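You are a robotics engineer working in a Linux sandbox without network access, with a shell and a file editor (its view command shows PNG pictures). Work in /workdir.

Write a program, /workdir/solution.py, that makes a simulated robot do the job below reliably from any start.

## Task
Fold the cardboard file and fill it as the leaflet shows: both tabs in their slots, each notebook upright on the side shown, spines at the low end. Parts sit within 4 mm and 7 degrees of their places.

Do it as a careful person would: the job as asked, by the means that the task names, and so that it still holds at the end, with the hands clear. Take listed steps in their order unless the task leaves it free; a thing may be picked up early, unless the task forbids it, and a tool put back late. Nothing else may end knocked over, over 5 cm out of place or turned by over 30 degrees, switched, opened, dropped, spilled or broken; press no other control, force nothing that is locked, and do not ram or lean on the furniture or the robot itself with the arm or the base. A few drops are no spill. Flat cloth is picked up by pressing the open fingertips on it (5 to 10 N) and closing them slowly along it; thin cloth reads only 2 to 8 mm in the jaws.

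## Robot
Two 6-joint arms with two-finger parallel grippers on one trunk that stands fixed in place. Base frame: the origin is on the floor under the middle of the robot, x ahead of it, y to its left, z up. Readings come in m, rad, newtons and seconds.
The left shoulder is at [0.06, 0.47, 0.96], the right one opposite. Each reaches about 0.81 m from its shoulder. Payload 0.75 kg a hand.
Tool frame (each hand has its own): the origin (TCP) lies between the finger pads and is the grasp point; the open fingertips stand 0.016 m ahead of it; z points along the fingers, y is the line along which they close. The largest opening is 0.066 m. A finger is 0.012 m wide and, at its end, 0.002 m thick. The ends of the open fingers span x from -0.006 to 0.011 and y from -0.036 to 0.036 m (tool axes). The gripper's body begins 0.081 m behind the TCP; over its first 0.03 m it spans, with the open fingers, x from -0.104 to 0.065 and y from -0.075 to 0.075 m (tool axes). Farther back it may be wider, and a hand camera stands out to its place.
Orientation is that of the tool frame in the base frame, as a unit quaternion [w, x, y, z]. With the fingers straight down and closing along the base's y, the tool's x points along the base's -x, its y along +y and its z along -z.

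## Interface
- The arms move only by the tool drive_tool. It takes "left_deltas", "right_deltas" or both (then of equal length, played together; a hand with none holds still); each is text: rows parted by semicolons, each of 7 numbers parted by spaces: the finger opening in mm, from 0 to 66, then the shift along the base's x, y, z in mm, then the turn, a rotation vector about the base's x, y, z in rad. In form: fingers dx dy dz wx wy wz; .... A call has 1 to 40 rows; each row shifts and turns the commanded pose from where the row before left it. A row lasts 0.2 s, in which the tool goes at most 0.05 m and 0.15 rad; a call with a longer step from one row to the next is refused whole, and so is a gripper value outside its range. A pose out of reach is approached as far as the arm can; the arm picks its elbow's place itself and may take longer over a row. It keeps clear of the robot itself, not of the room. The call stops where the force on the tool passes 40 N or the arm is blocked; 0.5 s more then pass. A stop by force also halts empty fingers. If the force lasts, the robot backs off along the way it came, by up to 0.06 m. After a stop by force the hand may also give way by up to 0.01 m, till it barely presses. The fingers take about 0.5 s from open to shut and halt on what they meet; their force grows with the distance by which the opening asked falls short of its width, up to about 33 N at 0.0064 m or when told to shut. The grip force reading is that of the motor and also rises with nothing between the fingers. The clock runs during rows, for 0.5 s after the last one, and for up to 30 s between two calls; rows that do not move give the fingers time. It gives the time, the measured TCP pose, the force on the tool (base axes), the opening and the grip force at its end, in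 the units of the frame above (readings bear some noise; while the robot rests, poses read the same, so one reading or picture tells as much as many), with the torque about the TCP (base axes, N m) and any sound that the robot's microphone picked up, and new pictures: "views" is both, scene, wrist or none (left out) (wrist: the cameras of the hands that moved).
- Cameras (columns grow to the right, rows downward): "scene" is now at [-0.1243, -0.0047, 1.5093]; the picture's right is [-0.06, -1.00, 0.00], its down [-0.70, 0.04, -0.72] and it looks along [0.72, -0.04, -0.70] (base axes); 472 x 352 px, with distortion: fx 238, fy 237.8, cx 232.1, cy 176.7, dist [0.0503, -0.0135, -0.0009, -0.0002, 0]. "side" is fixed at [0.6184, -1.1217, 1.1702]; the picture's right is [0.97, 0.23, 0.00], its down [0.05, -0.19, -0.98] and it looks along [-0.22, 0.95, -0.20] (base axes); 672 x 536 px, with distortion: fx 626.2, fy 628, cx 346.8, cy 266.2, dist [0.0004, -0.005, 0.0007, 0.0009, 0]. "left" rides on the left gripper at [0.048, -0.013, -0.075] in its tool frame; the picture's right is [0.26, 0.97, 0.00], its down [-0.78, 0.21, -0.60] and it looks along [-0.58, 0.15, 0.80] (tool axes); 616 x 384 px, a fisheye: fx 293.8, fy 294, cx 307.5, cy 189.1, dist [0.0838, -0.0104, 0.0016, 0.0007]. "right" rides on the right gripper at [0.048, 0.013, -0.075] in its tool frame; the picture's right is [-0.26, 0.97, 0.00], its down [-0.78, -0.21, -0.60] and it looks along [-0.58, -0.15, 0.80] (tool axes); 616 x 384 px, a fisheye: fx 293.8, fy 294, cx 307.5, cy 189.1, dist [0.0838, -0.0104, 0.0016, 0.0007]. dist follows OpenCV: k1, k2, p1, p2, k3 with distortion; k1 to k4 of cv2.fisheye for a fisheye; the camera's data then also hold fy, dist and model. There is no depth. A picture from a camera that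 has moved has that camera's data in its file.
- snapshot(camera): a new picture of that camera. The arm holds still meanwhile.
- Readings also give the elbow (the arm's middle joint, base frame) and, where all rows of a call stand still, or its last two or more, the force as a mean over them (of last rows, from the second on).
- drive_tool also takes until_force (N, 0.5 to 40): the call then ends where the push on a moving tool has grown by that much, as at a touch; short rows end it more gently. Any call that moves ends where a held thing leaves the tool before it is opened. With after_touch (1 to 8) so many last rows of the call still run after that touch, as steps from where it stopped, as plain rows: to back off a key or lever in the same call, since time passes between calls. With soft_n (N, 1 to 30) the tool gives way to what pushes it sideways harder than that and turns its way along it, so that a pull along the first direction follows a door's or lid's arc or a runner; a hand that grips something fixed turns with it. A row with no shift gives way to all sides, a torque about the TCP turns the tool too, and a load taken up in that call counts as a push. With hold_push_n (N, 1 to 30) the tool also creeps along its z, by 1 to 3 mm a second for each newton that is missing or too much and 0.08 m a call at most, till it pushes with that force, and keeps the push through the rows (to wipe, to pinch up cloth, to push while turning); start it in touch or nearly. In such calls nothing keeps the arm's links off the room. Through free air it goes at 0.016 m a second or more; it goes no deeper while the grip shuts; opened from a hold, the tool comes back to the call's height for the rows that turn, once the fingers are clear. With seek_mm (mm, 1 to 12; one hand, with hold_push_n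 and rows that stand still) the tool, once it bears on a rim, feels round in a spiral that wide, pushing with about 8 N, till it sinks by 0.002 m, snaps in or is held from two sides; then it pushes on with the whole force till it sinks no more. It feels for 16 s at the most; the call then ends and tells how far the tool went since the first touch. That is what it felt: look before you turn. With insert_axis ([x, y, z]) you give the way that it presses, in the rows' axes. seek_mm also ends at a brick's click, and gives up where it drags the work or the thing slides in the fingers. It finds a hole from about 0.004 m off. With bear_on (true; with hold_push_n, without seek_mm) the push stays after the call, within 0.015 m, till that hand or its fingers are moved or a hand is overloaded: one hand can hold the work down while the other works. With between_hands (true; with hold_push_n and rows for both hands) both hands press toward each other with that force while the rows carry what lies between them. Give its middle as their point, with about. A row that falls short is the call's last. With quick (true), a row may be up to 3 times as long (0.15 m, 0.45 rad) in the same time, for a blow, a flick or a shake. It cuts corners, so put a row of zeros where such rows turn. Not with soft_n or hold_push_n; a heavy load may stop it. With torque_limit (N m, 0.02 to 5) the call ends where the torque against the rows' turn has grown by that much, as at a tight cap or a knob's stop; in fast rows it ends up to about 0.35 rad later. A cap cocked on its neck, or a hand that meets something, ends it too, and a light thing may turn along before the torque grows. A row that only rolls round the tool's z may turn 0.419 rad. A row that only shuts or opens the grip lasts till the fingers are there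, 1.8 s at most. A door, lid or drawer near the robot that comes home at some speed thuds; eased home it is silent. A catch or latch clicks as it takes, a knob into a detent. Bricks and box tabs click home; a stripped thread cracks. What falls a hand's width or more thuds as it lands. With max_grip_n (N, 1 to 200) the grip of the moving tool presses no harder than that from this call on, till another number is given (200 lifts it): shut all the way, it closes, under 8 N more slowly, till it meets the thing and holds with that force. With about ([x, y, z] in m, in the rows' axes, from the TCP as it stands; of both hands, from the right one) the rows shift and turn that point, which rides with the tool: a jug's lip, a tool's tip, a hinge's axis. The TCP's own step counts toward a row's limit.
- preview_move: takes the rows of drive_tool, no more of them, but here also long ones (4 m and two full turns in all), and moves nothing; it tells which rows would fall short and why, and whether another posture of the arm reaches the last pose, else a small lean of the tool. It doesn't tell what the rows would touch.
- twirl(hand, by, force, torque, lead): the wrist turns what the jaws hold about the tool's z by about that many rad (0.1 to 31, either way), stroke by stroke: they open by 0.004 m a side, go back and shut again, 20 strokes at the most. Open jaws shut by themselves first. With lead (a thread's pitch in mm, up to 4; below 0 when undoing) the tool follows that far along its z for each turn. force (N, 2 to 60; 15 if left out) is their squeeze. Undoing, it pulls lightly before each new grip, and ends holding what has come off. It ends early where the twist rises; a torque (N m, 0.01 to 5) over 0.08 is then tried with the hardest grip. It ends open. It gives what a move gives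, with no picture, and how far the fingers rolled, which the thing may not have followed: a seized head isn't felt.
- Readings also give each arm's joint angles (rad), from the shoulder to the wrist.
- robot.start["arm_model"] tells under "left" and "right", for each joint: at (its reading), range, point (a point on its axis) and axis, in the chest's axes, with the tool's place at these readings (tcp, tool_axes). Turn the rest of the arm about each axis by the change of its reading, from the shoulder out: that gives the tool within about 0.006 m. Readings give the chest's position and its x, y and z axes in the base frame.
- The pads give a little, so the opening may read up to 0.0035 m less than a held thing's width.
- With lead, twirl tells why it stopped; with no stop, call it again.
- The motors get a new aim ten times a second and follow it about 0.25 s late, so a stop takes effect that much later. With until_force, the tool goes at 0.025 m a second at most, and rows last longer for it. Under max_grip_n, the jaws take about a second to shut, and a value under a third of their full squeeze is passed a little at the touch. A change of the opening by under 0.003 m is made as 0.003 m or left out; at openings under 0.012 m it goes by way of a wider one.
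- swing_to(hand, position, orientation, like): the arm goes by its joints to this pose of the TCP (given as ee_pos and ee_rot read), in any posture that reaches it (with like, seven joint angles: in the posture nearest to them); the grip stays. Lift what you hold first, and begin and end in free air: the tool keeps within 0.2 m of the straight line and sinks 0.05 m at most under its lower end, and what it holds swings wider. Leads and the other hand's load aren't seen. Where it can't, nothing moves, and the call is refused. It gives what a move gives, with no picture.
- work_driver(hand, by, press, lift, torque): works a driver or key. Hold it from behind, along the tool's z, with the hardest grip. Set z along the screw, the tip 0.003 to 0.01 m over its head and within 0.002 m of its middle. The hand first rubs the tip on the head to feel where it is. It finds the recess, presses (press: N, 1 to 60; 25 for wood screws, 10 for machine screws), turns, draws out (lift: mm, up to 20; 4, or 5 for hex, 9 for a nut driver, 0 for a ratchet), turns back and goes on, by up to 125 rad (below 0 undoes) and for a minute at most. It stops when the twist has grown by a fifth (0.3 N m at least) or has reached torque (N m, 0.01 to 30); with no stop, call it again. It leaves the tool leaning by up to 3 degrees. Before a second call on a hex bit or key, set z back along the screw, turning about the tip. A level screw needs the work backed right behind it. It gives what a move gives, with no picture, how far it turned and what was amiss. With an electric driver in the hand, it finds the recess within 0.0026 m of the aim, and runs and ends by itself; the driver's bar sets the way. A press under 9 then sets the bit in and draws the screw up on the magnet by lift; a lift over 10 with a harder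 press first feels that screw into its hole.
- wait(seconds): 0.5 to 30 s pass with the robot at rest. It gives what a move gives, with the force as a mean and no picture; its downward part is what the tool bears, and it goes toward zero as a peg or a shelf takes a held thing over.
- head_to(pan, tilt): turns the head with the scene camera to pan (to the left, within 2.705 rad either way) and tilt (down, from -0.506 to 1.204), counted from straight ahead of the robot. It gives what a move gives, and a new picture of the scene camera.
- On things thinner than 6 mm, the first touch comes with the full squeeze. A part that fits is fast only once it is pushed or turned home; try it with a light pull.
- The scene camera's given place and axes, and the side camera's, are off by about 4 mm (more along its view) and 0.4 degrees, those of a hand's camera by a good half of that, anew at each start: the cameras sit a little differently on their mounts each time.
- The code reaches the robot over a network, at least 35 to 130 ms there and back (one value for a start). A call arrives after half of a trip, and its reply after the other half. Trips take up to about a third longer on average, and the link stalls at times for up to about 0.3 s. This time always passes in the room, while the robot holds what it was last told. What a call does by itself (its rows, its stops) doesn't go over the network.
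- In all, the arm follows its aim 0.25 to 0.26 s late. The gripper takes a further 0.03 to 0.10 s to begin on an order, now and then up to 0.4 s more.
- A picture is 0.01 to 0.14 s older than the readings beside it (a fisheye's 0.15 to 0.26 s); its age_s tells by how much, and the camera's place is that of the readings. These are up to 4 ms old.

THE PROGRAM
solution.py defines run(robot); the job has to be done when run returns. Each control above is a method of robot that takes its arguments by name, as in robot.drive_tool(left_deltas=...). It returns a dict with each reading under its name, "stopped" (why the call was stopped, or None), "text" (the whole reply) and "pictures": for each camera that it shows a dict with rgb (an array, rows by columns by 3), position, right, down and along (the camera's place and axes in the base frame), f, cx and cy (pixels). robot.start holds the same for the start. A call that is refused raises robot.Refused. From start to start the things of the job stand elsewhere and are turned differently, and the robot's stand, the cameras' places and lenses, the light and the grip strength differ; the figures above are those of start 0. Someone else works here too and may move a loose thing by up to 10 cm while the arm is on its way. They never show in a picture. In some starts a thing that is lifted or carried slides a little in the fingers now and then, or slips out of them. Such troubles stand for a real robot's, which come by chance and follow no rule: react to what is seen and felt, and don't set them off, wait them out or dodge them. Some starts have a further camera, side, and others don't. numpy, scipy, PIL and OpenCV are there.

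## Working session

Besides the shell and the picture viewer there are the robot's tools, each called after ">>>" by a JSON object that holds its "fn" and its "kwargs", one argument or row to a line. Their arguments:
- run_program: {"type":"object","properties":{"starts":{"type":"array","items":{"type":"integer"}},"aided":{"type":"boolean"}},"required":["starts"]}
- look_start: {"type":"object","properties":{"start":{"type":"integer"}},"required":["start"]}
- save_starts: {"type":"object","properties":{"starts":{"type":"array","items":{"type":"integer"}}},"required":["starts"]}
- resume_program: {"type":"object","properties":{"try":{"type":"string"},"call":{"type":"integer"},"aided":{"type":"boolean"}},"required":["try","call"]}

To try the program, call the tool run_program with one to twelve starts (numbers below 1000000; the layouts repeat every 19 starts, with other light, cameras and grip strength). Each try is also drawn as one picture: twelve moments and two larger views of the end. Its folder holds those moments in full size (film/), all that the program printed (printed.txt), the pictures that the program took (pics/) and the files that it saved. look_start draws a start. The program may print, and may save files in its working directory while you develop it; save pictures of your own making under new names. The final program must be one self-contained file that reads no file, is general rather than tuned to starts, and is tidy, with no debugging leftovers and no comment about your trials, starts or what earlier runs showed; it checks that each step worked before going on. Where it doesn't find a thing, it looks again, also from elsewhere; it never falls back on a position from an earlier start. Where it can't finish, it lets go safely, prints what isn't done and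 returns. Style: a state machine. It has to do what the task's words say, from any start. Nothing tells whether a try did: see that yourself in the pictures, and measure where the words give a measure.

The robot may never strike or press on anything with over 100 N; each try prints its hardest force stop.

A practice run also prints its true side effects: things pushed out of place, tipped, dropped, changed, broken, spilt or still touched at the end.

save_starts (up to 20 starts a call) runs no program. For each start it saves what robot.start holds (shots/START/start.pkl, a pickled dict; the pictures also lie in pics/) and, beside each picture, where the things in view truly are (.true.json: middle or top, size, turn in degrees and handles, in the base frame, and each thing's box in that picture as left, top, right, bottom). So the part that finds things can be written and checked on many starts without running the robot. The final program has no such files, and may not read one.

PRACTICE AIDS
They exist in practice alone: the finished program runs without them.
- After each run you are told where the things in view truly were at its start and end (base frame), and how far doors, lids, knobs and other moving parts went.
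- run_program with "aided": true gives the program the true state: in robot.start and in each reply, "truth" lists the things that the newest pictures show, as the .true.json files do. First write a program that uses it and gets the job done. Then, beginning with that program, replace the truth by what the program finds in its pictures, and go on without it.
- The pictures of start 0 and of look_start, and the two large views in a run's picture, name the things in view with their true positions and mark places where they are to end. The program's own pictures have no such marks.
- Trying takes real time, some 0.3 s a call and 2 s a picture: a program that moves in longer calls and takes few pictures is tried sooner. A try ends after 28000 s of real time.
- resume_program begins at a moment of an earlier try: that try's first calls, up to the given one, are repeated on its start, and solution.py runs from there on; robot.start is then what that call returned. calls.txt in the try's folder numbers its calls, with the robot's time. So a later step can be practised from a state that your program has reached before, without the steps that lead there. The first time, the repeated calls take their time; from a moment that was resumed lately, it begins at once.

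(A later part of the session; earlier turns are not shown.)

```bash
cd /workdir && wc -l src/*.py dev/sol.py && cat src/70_plan.py
```

```text
   129 src/10_base.py
    63 src/20_kin.py
   183 src/30_card.py
   197 src/40_view.py
   111 src/45_fit.py
   143 src/50_room.py
   218 src/55_arm.py
   110 src/57_cal.py
   405 src/60_moves.py
   168 src/65_books.py
   138 src/68_survey.py
   123 src/70_plan.py
   131 src/75_eyes.py
   293 src/80_job.py
  2412 dev/sol.py
  4824 total

# ---------------------------------------------------------------- planning

SPOTS = grid(np.arange(260, 620, 20), np.arange(-140, 480, 20), np.arange(-180, 180, 10))
EASY, FAIR, BARELY = 0.22, 0.08, 0.02


class Planner:
    """Tells how easily a step is done with the file at some spot, and where to take the file if it is not."""

    def __init__(self, room, left, right):
        self.room, self.left, self.right = room, left, right

    def ways(self, fold, state):
        """The left arm works; where the file has to be held, the arms may also change parts."""
        scripts = fold.moves(state)
        return [(self.left, script) for script in scripts] + [(self.right, script) for script in scripts if script.holds]

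    def script_ease(self, arm, script, shape, spots):
        ease = script.margins(arm, spots).max((0, 1))
        if len(script.carried) > 1:
            swept = carry(np.array(script.carried[1:]), shape).reshape(-1, 3)
            fair = np.flatnonzero(ease > 0)
            ease[fair[self.room.clearance(carry(on_table(spots[fair]), swept)).min(1) < 6]] = 0
        if script.holds:
            fair = ease > 0
            ease[fair] = np.minimum(ease[fair], script.hold_margins(arm, spots[fair]).max(0))
        return ease

    def carry_margins(self, book, grip, routes):
        """How easily the right arm takes a notebook along some routes: by flip, wrist posture and route."""
        hold, room = book_hold(book, *grip), self.room.without(*[other.name for other in (*filed_before(book), book)])
        own = box_distance(carry(hold @ np.array([HERE, FLIP]), BODY[:, :3]), *standing(HERE, book.size)) - BODY[:, 3]
        tips = np.concatenate([routes[:, :1] @ hover(hold), routes @ hold], 1)
        strong = 0.5 * self.right.reach.spare_torque(tips[:, 4:], book.weight).min(1)
        margins = np.minimum(self.right.reach.margins(tips, room, straightest=0.05), strong)
        return np.minimum(margins, 0.35 + 0.03 * own.min(1)[:, None, None])

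    def ways_to_load(self, book):
        """Each grip with each gate, and with the shortest way out that suits it."""
        outs = self.room.books[book.name] @ WAYS_OUT
        gaps = self.room.without('rack', *self.room.books).clearance(carry(outs[:, 2:4], outline_of(book.size))).min((1, 2))
        worth = np.array([self.carry_margins(book, grip, outs).max((0, 1)) for grip in book.grips])
        worth = np.minimum(worth, 0.3) - 0.02 * np.arange(len(outs)) - (gaps < min(12, gaps[0]))
        return [(grip, gate, way) for grip, way in zip(book.grips, worth.argmax(1)) for gate in book.gates]

    def book_margins(self, book, way, spots):
        grip, gate, out = way
        files, frame = on_table(spots), self.room.books[book.name]
        if self.carry_margins(book, grip, frame @ WAYS_OUT[out, None]).max() < 0:
            return np.zeros((2, 2, len(spots)))
        routes = book_route(book, frame, files @ book.place, gate, out)
        outlines = carry(routes[:, :12], outline_of(book.size))
        clear = self.room.without(*[other.name for other in (*filed_before(book), book)]).clearance(outlines[:, 5:]).min((1, 2)) > 12
        for box in FILE_BOXES + [standing(other.place, other.size) for other in filed_before(book)]:
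            gaps = box_distance(carry(inverse(files)[:, None], outlines), *box).min(-1)
            clear &= (gaps[:, 2:].min(1) > np.minimum(12, gaps[:, 0] - 2)) & ((gaps[:, 0] > 0) | (out == 0))
        return self.carry_margins(book, grip, routes) * clear

    def ease(self, step, state, spots):
        """The ease of each way to do a step, at each spot."""
        if isinstance(step, Book):
            return np.array([self.book_margins(step, way, spots).max((0, 1)) for way in self.ways_to_load(step)])
        shape = shape_of(state)
        return np.array([self.script_ease(*way, shape, spots) for way in self.ways(step, state)])

    def best_ease(self, step, state, spots):
        """The ease of the best way at each spot; the file stays at one spot for both notebooks."""
        ease = np.full(len(spots), 0.4)
        for part in BOOKS if isinstance(step, Book) else [step]:
            fair = ease > 0
            ways = self.ease(part, state, spots[fair])
            ease[fair] = np.minimum(ease[fair], (np.minimum(ways, 0.4) * (1 - 0.009 * np.arange(len(ways)))[:, None]).max(0))
        return ease

    def rank_spots(self, steps, state, spots):
        """A merit for each spot: it must suit the first step, and is the better the more of the next it suits."""
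        merit, left = np.zeros(len(spots)), np.arange(len(spots))
        for i, step in enumerate(steps):
            ease = self.best_ease(step, state, spots[left])
            merit[left] += np.where(ease > BARELY, 0.3 + ease + np.minimum(3 * ease, 0.3) + (ease > EASY), 0) * 0.5 ** i
            left = left[ease > BARELY]
            left = left[np.argsort(-merit[left])[:1500]]
            if not len(left):
                break
            if isinstance(step, Fold):
                state = altered(state, step.result)
        return merit

    def slide(self, state, spot):
        """The arm and the script that take the file to a spot, or None. It may turn early or late on the way."""
        here, shape = on_table(state[:3]), shape_of(state)
        gap = min(4, self.room.clearance(carry(here, shape)).min() - 1)
        for powers in ((1, 1, 1), (0.5, 0.5, 2), (2, 2, 0.5)):
            route = state[:3] + spot_way(state[:3], spot) * np.linspace(0, 1, 8)[:, None] ** powers
            if self.room.holds(shape, route[1:], gap).all():
                scripts = ways_to_slide(state, inverse(here) @ on_table(route))
                for arm in (self.left, self.right):
                    for script in scripts:
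                        if script.margins(arm, state[None, :3]).max() > 0.17:
                            return arm, script
        return None

    def relocation(self, steps, state, shunned):
        """The best slide that makes the next steps easier, or else one that leads toward it; None to stay."""
        spots = np.vstack([state[:3], SPOTS[self.room.holds(shape_of(state), SPOTS)]])
        merit = self.rank_spots(steps, state, spots)
        for spot in shunned:
            merit[spot_distance(spots, spot) < 70] *= 0.3
        worth = merit - 2e-4 * spot_distance(spots, state[:3])
        better = np.flatnonzero(worth > worth[0] + 0.04)
        better = better[np.argsort(-worth[better])]
        if not len(better):
            return None
        nearer = np.argsort(spot_distance(spots, spots[better[0]]))
        nearer = nearer[:np.flatnonzero(nearer == 0)[0]]
        for i in (*better[:20], *better[20:620:6], *nearer[:1200:8]):
            found = self.slide(state, spots[i])
            if found:
                return found
        return None
```

```bash
cd /workdir && cat src/80_job.py
```

```text
# ------------------------------------------------------------------ the job

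def errand(step):
    return step.name if isinstance(step, Fold) else f'put the {step.name} notebook in its place'


class Job:
    """A state machine: each state is a method that does its part and gives the next state."""

    MOST_TRIES, MOST_TROUBLES = 6, 20

    def __init__(self, robot):
        self.robot, self.room = robot, Room()
        self.left, self.right = Arm(robot, 'left', self.room), Arm(robot, 'right', self.room)
        self.left.partner, self.right.partner = self.right, self.left
        self.eyes, self.planner = Eyes(robot, self.room), Planner(self.room, self.left, self.right)
        self.working = self.holder = self.watcher = self.load = self.doubted = None
        self.calibrated = self.lost = False
        self.state = self.expected = None
        self.clicked, self.filed, self.folded_at = set(), {}, []
        self.tries, self.slides, self.troubles = Counter(), 0, 0

    def run(self, state):
        while state and self.troubles < self.MOST_TROUBLES + 4:
            try:
                state = state()
            except (Trouble, self.robot.Refused) as trouble:
                print('Trouble:', trouble)
                self.troubles += 1
                state = partial(self.recover, trouble) if self.troubles <= self.MOST_TROUBLES else self.finish

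    # ------------------------------------------------------------- states

    def survey(self):
        for arm in (self.left, self.right):
            arm.park()
        self.believe(self.eyes.survey(elsewhere=self.troubles > 0))
        return self.calibrate

    def calibrate(self):
        for arm, count, distances in ((self.left, 9, (280, 380)), (self.right, 6, (300, 500))):
            calibrate(self.use(arm), self.room, self.state, self.eyes.chance, count, distances)
            self.use(None)
            if spot_distance(self.state[:3], self.eyes.sight_file(self.state, 112, 48)) > 12:
                raise Trouble('the blank was moved while it was measured')
        self.calibrated = True
        return self.inspect

    def search(self):
        self.use(None)
        sighted = np.r_[self.eyes.sight_file(self.expected, 320, 180), self.expected[3:]]
        self.room.file_states = [self.state, self.expected, sighted]
        return partial(self.inspect, sighted)

    def inspect(self, sighted=None):
        expected = self.expected if sighted is None else sighted
        guesses = [expected, np.r_[expected[:3], self.state[3:]], self.state]
        guesses += [altered(expected, fold.result) for e in (LOW, TALL) if latched(expected, e) and e not in self.clicked
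                    for fold in FOLDS if fold.name == f'curl the {END_WORD[e]} wall']
        guesses = [guess for i, guess in enumerate(guesses) if all(abs(guess - other).max() > 3 for other in guesses[:i])]
        coming = [fold for fold in FOLDS if not fold.done(expected)][:1]
        creases = {name for name, slot in SLOT.items() if abs(expected - self.state)[slot] > 8}
        creases |= {name for fold in coming for name in list(fold.result)[:1]}
        self.believe(self.eyes.find_file(self.use(self.left), guesses, creases))
        for book in self.filed.values():
            self.room.put(book, self.eyes.find_book(self.left, book, self.place(book))[0])
        self.eyes.look_round()
        return self.decide

    def decide(self):
        steps = [fold for fold in FOLDS if not fold.done(self.state) and not self.filed]
        steps += [book for book in list(self.filed.values())[-1:] if not self.in_place(book, 3.2) and self.tries[book.name] < 3]
        steps += [book for book in BOOKS if book.name not in self.filed]
        if not steps or self.tries[steps[0].name] >= self.MOST_TRIES:
            return self.finish
        step = steps[0]
        ease = self.planner.best_ease(step, self.state, self.state[None, :3])[0]
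        failures = [spot for name, spot in self.folded_at if name == step.name]
        stuck = sum(spot_distance(self.state[:3], spot) < 40 for spot in failures) > 1
        if (ease < EASY - 0.03 or stuck) and self.slides < 3 and not self.filed:
            coming = [later for later in steps[:4] if later is not BOOKS[1]]
            found = self.planner.relocation(coming, self.state, failures if stuck else [])
            if found:
                return partial(self.slide, *found)
        self.slides = 0
        self.tries[step.name] += 1
        return partial(self.fold if isinstance(step, Fold) else self.fetch, step)

    def slide(self, arm, script):
        self.slides += 1
        self.expected = np.r_[spot_of(on_table(self.state[:3]) @ script.carried[-1]), self.state[3:]]
        self.perform(arm, script)
        return self.inspect

    def fold(self, fold):
        self.folded_at.append((fold.name, self.state[:3]))
        way = self.choose_way(fold)
        self.expected = altered(self.state, fold.result)
        clicks = self.left.clicks + self.right.clicks
        self.perform(*self.planner.ways(fold, self.state)[way])
        if self.left.clicks + self.right.clicks > clicks:
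            self.clicked |= {e for e in (LOW, TALL) if ('inner', e) in fold.result and latched(self.expected, e)}
        return self.inspect

    def fetch(self, book):
        """Take a notebook from where it stands and carry it to a gate near the file."""
        arm = self.use(self.right)
        if self.tries[book.name] > 1 and book.name not in self.filed:
            self.eyes.sight_book(book)
        frame = self.eyes.find_book(arm, book, self.room.books[book.name])[0]
        self.room.put(book, frame)
        grip, gate, out = way = self.planner.ways_to_load(book)[self.choose_way(book)]
        margins = self.planner.book_margins(book, way, self.state[None, :3])[..., 0]
        flip, posture = np.unravel_index(margins.argmax(), margins.shape)
        tip = frame @ book_hold(book, *grip) @ (FLIP if flip else HERE)
        arm.travel(arm.reach.joints(hover(tip))[posture])
        self.confirm(book_view(arm.look(), book, self.room.hiding(book)), partial(book_outline, book, frame), frame)
        arm.grip(44, FULL)
        if not arm.move(tip, step=8):
            raise Trouble(f'the hand met something over the {book.name} notebook')
        self.load = Load(arm, book, frame)
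        self.load.take()
        route = book_route(book, frame, self.place(book)[None], gate, out)[0]
        self.load.bring(*route[1:5], step=6)
        self.filed.pop(book.name, None)
        self.load.bring(*route[5:12])
        return partial(self.insert, book, way_in(book, gate))

    def insert(self, book, stops):
        """Lower the notebook into the file, while the other hand's camera watches."""
        load, arm = self.load, self.load.arm
        for frame in self.place(book) @ stops:
            self.room.reserved += [standing(frame, book.size), *arm.boxes(frame @ load.hold)]
        self.watch(load.frame, fit_held_book)
        if not load.can_follow(self.place(book) @ stops, Room()):
            raise Trouble(f'the {book.name} notebook has turned too far in the fingers')
        load.bring(*self.place(book) @ stops[:3], step=8)
        self.room.put(book, self.place(book))
        for _ in range(3):
            self.watch(load.frame, fit_held_book)
            if load.lower(*self.place(book) @ stops[2:], up(self.place(book), 4)):
                return partial(self.seat, book)
            load.reach(up(load.frame, stops[2][2, 3] + TABLE - load.frame[2, 3]), 6)
        raise Trouble(f'the {book.name} notebook does not go into the file')

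    def seat(self, book):
        """Stand the notebook on the file's floor, and shift it until it is seen to be in its place."""
        load = self.load
        for corrections in range(5):
            load.set_down(self.place(book))
            self.watch(self.place(book), fit_book)
            if corrections == 4 or misplaced(book, load.frame, self.state) < 1.8 + 0.2 * corrections:
                break
            load.take()
            load.reach(up(load.frame, 14), 3)
            load.lower(*[up(self.place(book), height) for height in (14, 9, 4)])
        self.let_go()
        return self.inspect

    def recover(self, trouble):
        self.expected = self.state if self.load else self.expected
        self.let_go()
        if not self.calibrated:
            return self.survey
        self.lost = isinstance(trouble, Lost) and not self.lost
        return self.search if self.lost else self.inspect

    def finish(self):
        self.let_go()
        self.use(None)
        if self.state is None:
            print('Not done: nothing was folded or filled.')
            return
        undone = [fold for fold in FOLDS if not fold.done(self.state)] + [book for book in BOOKS if not self.in_place(book, 4)]
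        print('Not done: ' + '; '.join(map(errand, undone)) + '.' if undone else 'The file is folded and filled.')

    # ------------------------------------------------------------ helpers

    def believe(self, state):
        for name, book in self.filed.items():
            self.room.put(book, on_table(state[:3]) @ inverse(on_table(self.state[:3])) @ self.room.books[name])
        self.state = self.expected = state
        self.room.file_states = [state]

    def place(self, book):
        return on_table(self.state[:3]) @ book.place

    def in_place(self, book, within):
        return book.name in self.filed and misplaced(book, self.room.books[book.name], self.state) < within

    def confirm(self, view, outline, frame):
        """Make sure from the hand's camera that a thing has not been moved, unless it was just found there again."""
        doubted, self.doubted = self.doubted, None
        if (doubted is None or spot_distance(doubted, spot_of(frame)) > 5) and not self.eyes.still_there(view, outline, frame):
            self.expected, self.doubted = self.state, spot_of(frame)
            raise Trouble('what the hand came for does not look as it did')

    def watch(self, frame, fit):
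        """Measure the notebook at the hand, and the file, with the other hand's camera."""
        load, self.watcher = self.load, self.load.arm.partner
        frame, views = self.eyes.find_book(self.watcher, load.book, frame, fit)
        load.seen_at(frame)
        self.believe(self.eyes.find_file(self.watcher, [self.state], (), [standing(frame, load.book.size)], views[-2:]))

    def let_go(self):
        """Take the hands off whatever they are at. A notebook in the air is first stood somewhere."""
        arm, watcher, load = self.working, self.watcher, self.load
        self.watcher = None
        if watcher:
            watcher.travel(PARKED)
        self.room.reserved, self.load = [], None
        if load:
            load.leave(self.room)
            if misplaced(load.book, self.room.books[load.book.name], self.state) < 25:
                self.filed[load.book.name] = load.book
        elif arm:
            arm.push = np.zeros(3)
            arm.grip(WIDE)
            if self.room.distance(arm.tip[:3, 3]) < 50:
                arm.move(back(arm.tip, 40), up(back(arm.tip, 40), 40), step=10)
        self.release_hold()

    def use(self, arm):
        """Only one arm is over the table at a time."""
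        if self.working not in (None, arm):
            self.working.park()
        self.working = arm
        return arm

    def choose_way(self, step):
        ease = self.planner.ease(step, self.state, self.state[None, :3])[:, 0]
        if ease.max() < BARELY:
            raise Trouble(f'no room to {errand(step)}')
        worth = [min(e, 0.3) - 0.005 * way - 0.06 * self.tries[step.name, way] - 0.2 * (e < FAIR) - (e < BARELY) for way, e in enumerate(ease)]
        way = int(np.argmax(worth))
        self.tries[step.name, way] += 1
        return way

    def perform(self, arm, script):
        """Play a script on the file, while the other hand holds it if need be."""
        turned = self.approach(self.use(arm), script)
        view = arm.look().balance(self.state[:2]).but(boxes=self.eyes.in_the_way(arm))
        self.confirm(view, partial(contour, self.state), on_table(self.state[:3]))
        self.room.file_states = [self.state, self.expected]
        if script.holds:
            hold = script.holds[script.hold_margins(arm, self.state[None, :3]).argmax()]
            self.holder = arm.partner
            self.play(self.holder, hold, self.approach(self.holder, hold))
            if not CARD - 3.5 < self.holder.width < 4 * CARD:
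                raise Trouble('the other hand missed the side')
        self.play(arm, script, turned)
        self.release_hold()
        arm.grip(WIDE)

    def approach(self, arm, script):
        """Go to where a script begins, in the posture that suits it best; gives the way round of the hand."""
        margins = script.margins(arm, self.state[None, :3])[..., 0]
        flip, posture = np.unravel_index(margins.argmax(), margins.shape)
        turned = FLIP if flip else HERE
        arm.travel(arm.reach.joints(on_table(self.state[:3]) @ script.path()[0] @ turned)[posture])
        return turned

    def play(self, arm, script, turned):
        arm.grip(script[0][2]['opening'], FULL)
        halted = False
        for i, (action, args, options) in enumerate(script):
            if action == 'go_on_alone':
                self.release_hold()
                continue
            if action != 'move':
                getattr(arm, action)(*args)
                continue
            tips = on_table(self.state[:3]) @ np.array(args) @ turned
            first = np.linalg.norm((tips - arm.tip)[:, :3, 3], axis=1).argmin() if halted else 0
            opening = np.broadcast_to(arm.opening if options['opening'] is None else options['opening'], len(tips))[first:]
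            halted = not arm.move(*tips[first:], **{**options, 'opening': opening})
            if halted and i < script.approach:
                raise Trouble('the hand met something on its way to the card')

    def release_hold(self):
        arm, self.holder = self.holder, None
        if arm:
            arm.press(0)
            arm.grip(26)
            arm.move(back(arm.tip, 85))
            arm.grip(WIDE)
            arm.park()


def run(robot):
    job = Job(robot)
    job.run(job.survey)
```

```bash
cd /workdir && cat src/10_base.py src/30_card.py src/50_room.py
```

```text
"""Fold the cardboard file and stand both notebooks in it, as the leaflet shows.

Lengths are in mm, joint angles in rad, the angles of the card in degrees.
"""
import re
from collections import Counter, namedtuple
from copy import copy
from functools import partial
from itertools import accumulate

import cv2
import numpy as np
from scipy.ndimage import binary_dilation, binary_opening, gaussian_filter, label, map_coordinates
from scipy.spatial.transform import Rotation

TABLE = 740.0
X, Y, Z = np.eye(3)
HERE = np.eye(4)


class Trouble(Exception):
    """A step could not be done or did not work."""


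class Lost(Trouble):
    """The file has to be searched for."""


# ---------------------------------------------------------------- geometry

def unit(v):
    v = np.asarray(v, float)
    return v / np.maximum(np.linalg.norm(v, axis=-1, keepdims=True), 1e-12)


def cs(degrees):
    return np.array([np.cos(np.radians(degrees)), np.sin(np.radians(degrees))])


def rotation(vector):
    vector = np.asarray(vector, float)
    return Rotation.from_rotvec(vector.reshape(-1, 3)).as_matrix().reshape(*vector.shape, 3)


def turn_between(a, b):
    return Rotation.from_matrix(b[:3, :3] @ a[:3, :3].T).as_rotvec()


def pose(axes=np.eye(3), origin=(0, 0, 0)):
    axes, origin = np.asarray(axes, float), np.asarray(origin, float)
    out = np.zeros(np.broadcast_shapes(axes.shape[:-2], origin.shape[:-1]) + (4, 4))
    out[..., :3, :3], out[..., :3, 3], out[..., 3, 3] = axes, origin, 1
    return out


def shift(x=0.0, y=0.0, z=0.0):
    return pose(origin=(x, y, z))


def inverse(frame):
    return np.linalg.inv(frame)


def carry(frame, points):
    """Points (n, 3) or one point of a frame, or of many frames, in the parent's axes."""
    points = np.asarray(points, float)
    if points.ndim == 1:
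        return frame[..., :3, :3] @ points + frame[..., :3, 3]
    return points @ np.swapaxes(frame[..., :3, :3], -1, -2) + frame[..., None, :3, 3]


def hinge(point, axis, degrees):
    axes = rotation(np.multiply.outer(np.radians(degrees), np.asarray(axis, float)))
    return pose(axes, point - axes @ np.asarray(point, float))


def twist(v):
    return pose(rotation(v[3:]), v[:3])


def untwist(frame):
    return np.r_[frame[:3, 3], turn_between(HERE, frame)]


def on_table(spot):
    """The frame of a thing that stands at x, y and is turned by so many degrees."""
    spot = np.asarray(spot, float)
    origin = np.stack([spot[..., 0], spot[..., 1], spot[..., 0] * 0 + TABLE], -1)
    return pose(rotation(np.multiply.outer(np.radians(spot[..., 2]), Z)), origin)


def spot_of(frame):
    return np.stack([frame[..., 0, 3], frame[..., 1, 3], np.degrees(np.arctan2(frame[..., 1, 0], frame[..., 0, 0]))], -1)


def spot_way(start, goals):
    way = goals - start
    way[..., 2] = (way[..., 2] + 180) % 360 - 180
    return way


def spot_distance(start, goals):
    return np.linalg.norm(spot_way(start, goals) * (1, 1, 2), axis=-1)


def grid(*ranges):
    return np.stack(np.meshgrid(*ranges, indexing='ij'), -1).reshape(-1, len(ranges))


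def blend(a, b, t):
    axes = rotation(np.multiply.outer(t, turn_between(a, b))) @ a[:3, :3]
    return pose(axes, a[:3, 3] + np.multiply.outer(t, b[:3, 3] - a[:3, 3]))


def fill_in(start, goals, step, angle):
    """The poses after start, through the goals, at most a step and an angle apart."""
    path = []
    for goal in goals:
        far = np.linalg.norm(goal[:3, 3] - start[:3, 3]) / step
        n = max(1, int(np.ceil(max(far, np.linalg.norm(turn_between(start, goal)) / angle))))
        path.extend(blend(start, goal, np.arange(1, n + 1) / n))
        start = goal
    return path


def box_distance(points, frame, half):
    out = abs(frame[:3, :3].T @ points.reshape(-1, 3).T - (frame[:3, 3] @ frame[:3, :3])[:, None]) - half[:, None]
    return (np.sqrt((np.maximum(out, 0) ** 2).sum(0)) + np.minimum(out.max(0), 0)).reshape(points.shape[:-1])


# ---------------------------------------------------------------- the file
# Its frame: the origin under the middle of the floor, x to the tall end, y to the second side.
# Its state: x, y and turn on the table, then the angle of each crease.

FIRST, SECOND, LOW, TALL = -1, 1, -1, 1
CARD = 3.0
Panel = namedtuple('Panel', 'parent point axis outline')
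WALL_X = {TALL: (97.2, 218.1, 225.0, 343.8), LOW: (97.2, 155.4, 162.2, 218.3)}
EAR_X, EAR_TIP, SIDE_Y = 94.0, 121.5, 31.5


def band(x0, x1, w0, w1):
    return np.array([(x0, -w0), (x1, -w1), (x1, w1), (x0, w0)])


def side_top(x):
    return min(152.7, 89.3 + (x + EAR_X) * 63.4 / 152.5)


def cut_blank():
    panels = {'floor': Panel(None, None, None, band(-97.2, 97.2, SIDE_Y, SIDE_Y))}
    for s in (FIRST, SECOND):
        outline = [(-EAR_X, SIDE_Y), (-EAR_X, 89.3), (58.5, 152.7), (EAR_X, 152.7), (EAR_X, SIDE_Y)]
        panels['side', s] = Panel('floor', (0, s * SIDE_Y, CARD / 2), s * X, np.array(outline) * (1, s))
        for e, root, tip in ((LOW, 87.5, 75.5), (TALL, 149.5, 138.7)):
            outline = [(EAR_X, 35), (EAR_X, root), (EAR_TIP, tip), (EAR_TIP, 39), (EAR_TIP - 4, 35)]
            panels['ear', s, e] = Panel(('side', s), (e * EAR_X, 0, CARD / 2), -e * Y, np.array(outline) * (e, s))
    for e, x in WALL_X.items():
        parent = 'floor'
        for i, (part, w0, w1) in enumerate((('outer', 33, 33), ('top', 28.7, 28.7), ('inner', 28.8, 25.6))):
            panels[part, e] = Panel(parent, (e * x[i], 0, CARD / 2), -e * Y, band(e * x[i], e * x[i + 1], w0, w1))
            parent = part, e
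    return panels


PANELS = cut_blank()
NUMBER = {name: i for i, name in enumerate(PANELS)}
SLOT = {name: i + 2 for name, i in NUMBER.items() if i}


def lineage(name):
    return [] if name == 'floor' else lineage(PANELS[name].parent) + [name]


def altered(state, changes):
    state = np.array(state, float)
    for name, angle in changes.items():
        state[SLOT[name]] = angle
    return state


def strip_angles(state, e):
    return state[[SLOT[part, e] for part in ('outer', 'top', 'inner')]]


def curled_over(state, e):
    return strip_angles(state, e)[1:].sum() > 66


def latched(state, e):
    outer, top, inner = strip_angles(state, e)
    return outer > 74 and outer + top + inner > 250


def panel_frame(name, state):
    """Takes a point of the flat blank to where this panel has it, in the file's frame."""
    frame = HERE
    for link in lineage(name):
        frame = frame @ hinge(PANELS[link].point, PANELS[link].axis, state[..., SLOT[link]])
    return frame


def panel_frames(state):
    """The frames of all panels in the base frame: (..., panels, 4, 4)."""
    frames = {'floor': on_table(state[..., :3])}
    for name, slot in SLOT.items():
        panel = PANELS[name]
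        frames[name] = frames[panel.parent] @ hinge(panel.point, panel.axis, state[..., slot])
    return np.stack(list(frames.values()), -3)


def edges_of(outline):
    """Start, direction, outward normal and length of each edge of a convex outline."""
    for a, b in zip(outline, np.roll(outline, -1, 0)):
        along = unit(b - a)
        out = np.array([along[1], -along[0]])
        yield a, along, out * np.sign(out @ (a - outline.mean(0))), np.linalg.norm(b - a)


def model_blank(spacing=4.0):
    """Points along all edges with their outward normals and panels, and the faces of each panel."""
    points, normals, owners, faces = [], [], [], []
    for i, panel in enumerate(PANELS.values()):
        planes = [(0, 0, -1, 0), (0, 0, 1, -CARD)]
        for a, along, out, length in edges_of(panel.outline):
            planes.append((*out, 0, -out @ a))
            n = int((length - 3) / spacing)
            for t in (np.arange(n) - (n - 1) / 2) * spacing + length / 2:
                points.append((*(a + t * along), CARD / 2))
                normals.append((*out, 0))
                owners.append(i)
        faces.append((planes + planes[2:])[:7])
    return np.array(points), np.array(normals), np.array(owners), np.array(faces, float)


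EDGE_POINTS, EDGE_NORMALS, EDGE_PANEL, FACES = model_blank()
MOVED_BY = np.array([[link in lineage(name) for link in SLOT] for name in PANELS])
HINGE_POINTS = np.array([PANELS[name].point for name in SLOT])
HINGE_AXES = np.array([PANELS[name].axis for name in SLOT])


def each(frames, points, w=1):
    """Row by row, points (w=1) or directions (w=0) carried by their own frames."""
    return (frames[..., :3, :3] @ points[..., None])[..., 0] + w * frames[..., :3, 3]


def shape_of(state):
    """Points all over the file, in its own frame."""
    return each(panel_frames(np.r_[0, 0, 0, state[3:]])[EDGE_PANEL], EDGE_POINTS)[::7] - TABLE * Z


def card_distance(state, points):
    """How far points of the base frame are from each panel: (..., panels)."""
    planes = FACES @ inverse(panel_frames(state))
    out = np.maximum(np.tensordot(points, planes[..., :3], (-1, -1)) + planes[..., 3], 0)
    return np.hypot(out[..., :2].max(-1), out[..., 2:].max(-1))


def cast(frames, eye, rays):
    """The first panel that each unit ray meets (-1 for none), and how far away."""
    planes = (FACES @ inverse(frames)).reshape(-1, 4)
    slope = (planes[:, :3] @ rays.T).reshape(len(PANELS), 7, -1)
    t = -(planes @ np.append(eye, 1)).reshape(-1, 7, 1) / np.where(slope == 0, 1e-9, slope)
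    enter, leave = np.where(slope < 0, t, 0).max(1), np.where(slope >= 0, t, np.inf).min(1)
    depth = np.where(enter < leave, enter, np.inf)
    return np.where(np.isfinite(depth.min(0)), depth.argmin(0), -1), depth.min(0)


FREE_EDGE = (card_distance(np.zeros(15), EDGE_POINTS + TABLE * Z) < 0.5).sum(1) == 1


class Contour(namedtuple('Contour', 'points across rim panel outer foot')):
    """Points round the faces that show.

    Rim is the width of the cut beside them. Outer ones have no card behind; at a wall's foot they lie in its shade.
    """

    def only(self, which):
        return Contour(*[part[which] for part in self])


def contour(state, eye):
    frames = panel_frames(state)
    own = frames[EDGE_PANEL]
    points, out, face = each(own, EDGE_POINTS), each(own, EDGE_NORMALS, 0), own[:, :3, 2]
    face = face * np.sign((face * (eye - points)).sum(1))[:, None]
    across = unit(np.cross(np.cross(face, out), points - eye))
    across *= np.sign((across * out).sum(1))[:, None]
    points, rim = points + CARD / 2 * face, CARD * np.maximum(-(across * face).sum(1), 0)
    far = np.linalg.norm(points - eye, axis=1)
    _, depth = cast(frames, eye, unit(points - 0.3 * across - eye))
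    behind, depth_behind = cast(frames, eye, unit(points + (rim + np.where(FREE_EDGE, 3, 1))[:, None] * across - eye))
    inner = (behind != EDGE_PANEL) & (depth_behind > far + np.where(FREE_EDGE, 6, 20))
    foot = ~FREE_EDGE & (points[:, 2] < TABLE + 5)
    beyond = rim * np.where(FREE_EDGE, 0.5 * (behind >= 0), 1)
    edge = Contour(points + beyond[:, None] * across, across, rim - beyond, EDGE_PANEL, behind < 0, foot)
    return edge.only((depth > far - 5) & (edge.outer | inner))


def state_slopes(state, edge):
    """How far each edge point moves across itself for a unit change of each figure of the state."""
    frames = panel_frames(state)
    pivots = np.vstack([frames[0, :3, 3], each(frames[1:], HINGE_POINTS)])
    axes = np.vstack([Z, each(frames[1:], HINGE_AXES, 0)])
    slopes = np.radians(turning(edge, axes, pivots))
    slopes[:, 1:] *= MOVED_BY[edge.panel]
    return np.hstack([edge.across[:, :2], slopes])


def turning(edge, axes, pivots):
    return (np.cross(axes, edge.points[:, None] - pivots) * edge.across[:, None]).sum(-1)


# ------------------------------------------------------------ room to move

TIP = shift(3.2, 0, 16)
FLIP = pose(rotation(np.pi * Z))
TRUNK = {'platform': (shift(-100, 0, 700), np.array([275, 620, 130])), 'mast': (shift(-90, 0, 1200), np.array([100, 60, 400]))}
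LEAFLET, LEAFLET_HALF = hinge((0, 0, 0), X, -28) @ shift(z=150), np.array([210, 8, 150])
RACK = np.array([164, 124, 70])
# Balls round the gripper's body, its neck and its open fingers, from the fingertips: x, y, z and radius.
BODY = np.array([(-3, -55, -111, 26), (-3, 55, -111, 26), (-3, 0, -111, 26), (-83, 0, -116, 30), (45, 0, -94, 22),
                 (-3, 0, -156, 40), (-3, 0, -216, 45)], float)
GRIPPER = np.vstack([BODY, (0, 0, -61, 20)])
SHUT_HAND = np.vstack([GRIPPER, (0, 0, -10, 20)])
OPEN_HAND = np.vstack([GRIPPER, [(0, s * y, z, r) for s in (-1, 1) for y, z, r in ((35, -6, 8), (44, -45, 18))]])


def body_balls(tips):
    """The balls of the gripper's body at some poses, either way round."""
    centres = carry(np.array([tips, tips @ FLIP]), BODY[:, :3])
    return np.concatenate([centres, centres[..., :1] * 0 + BODY[:, 3:]], -1).reshape(-1, 4)


def ball_gaps(these, those):
    return np.linalg.norm(these[..., None, :3] - those[:, :3], axis=-1) - these[..., 3:] - those[:, 3]


class Room:
    """What stands round the file, and where the table is bare."""

    CORNER, CELL = np.array([100, -600]), 10

    def __init__(self):
        self.things = dict(TRUNK)
        self.bare = np.ones((90, 140), bool)
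        self.rack, self.leaflet, self.books = None, None, {}
        self.file_states, self.reserved = [], []

    def put(self, book, frame):
        self.books[book.name], self.things[book.name] = frame, standing(frame, book.size)

    def put_rack(self, spot, books):
        self.rack, self.things['rack'] = spot, standing(on_table(spot), RACK)
        for book in books:
            self.put(book, on_table(spot) @ book.slot)

    def put_leaflet(self, spot):
        self.leaflet, self.things['leaflet'] = spot, (on_table(spot) @ LEAFLET, LEAFLET_HALF)
        self.things.setdefault('wall', (on_table(spot) @ shift(y=250), np.array([500, 50, 900])))

    def in_rack(self, book):
        return self.books[book.name][2, 3] > TABLE + 7

    def without(self, *names):
        other = copy(self)
        other.things = {name: box for name, box in self.things.items() if name not in names}
        return other

    def hiding(self, book):
        """The boxes that may hide a notebook."""
        files = [(on_table(state[:3]) @ frame, half) for state in self.file_states for frame, half in FILE_BOXES]
        return [*self.without(book.name).things.values(), *files]

    def clearance(self, points):
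        return np.min([box_distance(points, *box) for box in (*self.things.values(), *self.reserved)], 0)

    def distance(self, points):
        """As clearance, but also from the table and from the file in any state that it may be in."""
        cards = [card_distance(state, points).min(-1) for state in self.file_states]
        return np.min([self.clearance(points), points[..., 2] - TABLE, *cards], 0)

    def holds(self, shape, spots, gap=14):
        """Whether the points of a shape fit at these spots: on bare table, and clear of everything."""
        points = carry(on_table(spots), shape)
        cells = np.round((points[:, shape[:, 2] < 30, :2] - self.CORNER) / self.CELL).astype(int)
        cells = np.clip(cells, 0, np.array(self.bare.shape) - 1)
        return self.bare[cells[..., 0], cells[..., 1]].all(1) & (self.clearance(points).min(1) > gap)


class Reach:
    """An arm's kinematics with the errors of this robot: of its stand, its joints and its camera's mount."""

    SPREAD = np.array([10, 10, 5, 0.0055, 0.0055, 0.02] + [0.003] * 3 + [0.04] * 3 + [2.6] * 3 + [0.0026] * 3)

    def __init__(self, side, errors=np.zeros(18)):
        self.side, self.errors, self.offsets = side, errors, errors[6:12]
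        self.stand = shift(*SHOULDER[side]) @ twist(errors[:6]) @ shift(*-SHOULDER[side])

    def tip(self, joints):
        return self.stand @ forward(self.side, joints + self.offsets) @ TIP

    def joints(self, tips):
        return solve(self.side, inverse(self.stand) @ tips @ inverse(TIP)) - self.offsets

    def gaps(self, tips, room):
        """How near the gripper and the forearm come to things and to the shoulder, and how near to the table."""
        balls = carry(tips, SHUT_HAND[:, :3])
        floor = (balls[..., :-1, 2] - TABLE - GRIPPER[:, 3]).min(-1)
        shoulder = np.linalg.norm(balls[..., :2] - SHOULDER[self.side][:2], axis=-1) - 90
        shoulder += np.maximum(balls[..., 2] - 1000, 0)
        return (np.minimum(room.clearance(balls), shoulder) - SHUT_HAND[:, 3]).min(-1), floor

    def trunk_gaps(self, joints):
        """How near the open hand comes to the trunk as the robot itself reckons it, which keeps it away."""
        balls = carry(forward(self.side, joints) @ TIP, OPEN_HAND[:, :3])
        return np.min([box_distance(balls, *box) - OPEN_HAND[:, 3] for box in TRUNK.values()], (0, -1)) - 6

    def elbow_and_wrist(self, tips):
        """Where they are, from the shoulder."""
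        wrist = carry(tips @ inverse(TIP), (0, 0, -HAND)) - SHOULDER[self.side]
        reach = np.hypot(wrist[..., :1], wrist[..., 1:2])
        lean = bend(reach, wrist[..., 2:])[0] + KINK
        return UPPER_ARM * np.concatenate([np.sin(lean) * wrist[..., :2] / reach, np.cos(lean)], -1), wrist

    def link_gaps(self, tips, points):
        """How near some points (..., k, 3) come to the middle lines of the arm's links."""
        elbow, wrist = self.elbow_and_wrist(tips)
        links = [a + t * (b - a) for a, b in ((0, elbow), (elbow, wrist)) for t in np.linspace(0, 1, 7)]
        return np.min([np.linalg.norm(points - SHOULDER[self.side] - at[..., None, :], axis=-1).min(-1) for at in links], 0)

    def spare_torque(self, tips, load):
        """How many N m more the shoulder could raise, with a load in the fingers."""
        tips = inverse(self.stand) @ tips
        elbow, wrist = self.elbow_and_wrist(tips)
        moment = 8.4 * elbow + 9.5 * wrist + (3 + load) * (carry(tips, (0, 0, -16)) - SHOULDER[self.side])
        return 12.3 - (moment[..., :2] * unit(wrist[..., :2])).sum(-1) / 1000

    def margins(self, paths, room, straightest=0.25):
        """How easily paths (n, poses, 4, 4) are followed, by flip and wrist posture; in rad, 20 mm count 0.3."""
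        out = []
        for tips in (paths, paths @ FLIP):
            q = self.joints(tips)
            margin = np.minimum(0.1 + np.minimum(q - LOWEST, HIGHEST - q).min(-1), abs(q[..., 4] + self.offsets[4]))
            margin = np.minimum(margin, q[..., 2] - KINK - straightest).min(-1)
            margin[abs(np.diff(q, axis=-2)).max((-1, -2), initial=0) > 1] = -1
            fair = margin.max(0) > 0
            things, floor = self.gaps(tips[fair], room)
            margin[:, fair] = np.minimum(margin[:, fair], np.minimum(0.015 * things, 0.1 + 0.03 * floor).min(-1))
            near = np.flatnonzero(fair)[(things.min(-1) < 60) & (things.min(-1) > 0) & (tips[fair, :, 0, 3].min(-1) < 470)]
            if len(near):
                margin[:, near] = np.minimum(margin[:, near], 0.015 * self.trunk_gaps(q[:, near]).min(-1))
            out.append(margin)
        return np.array(out)
```

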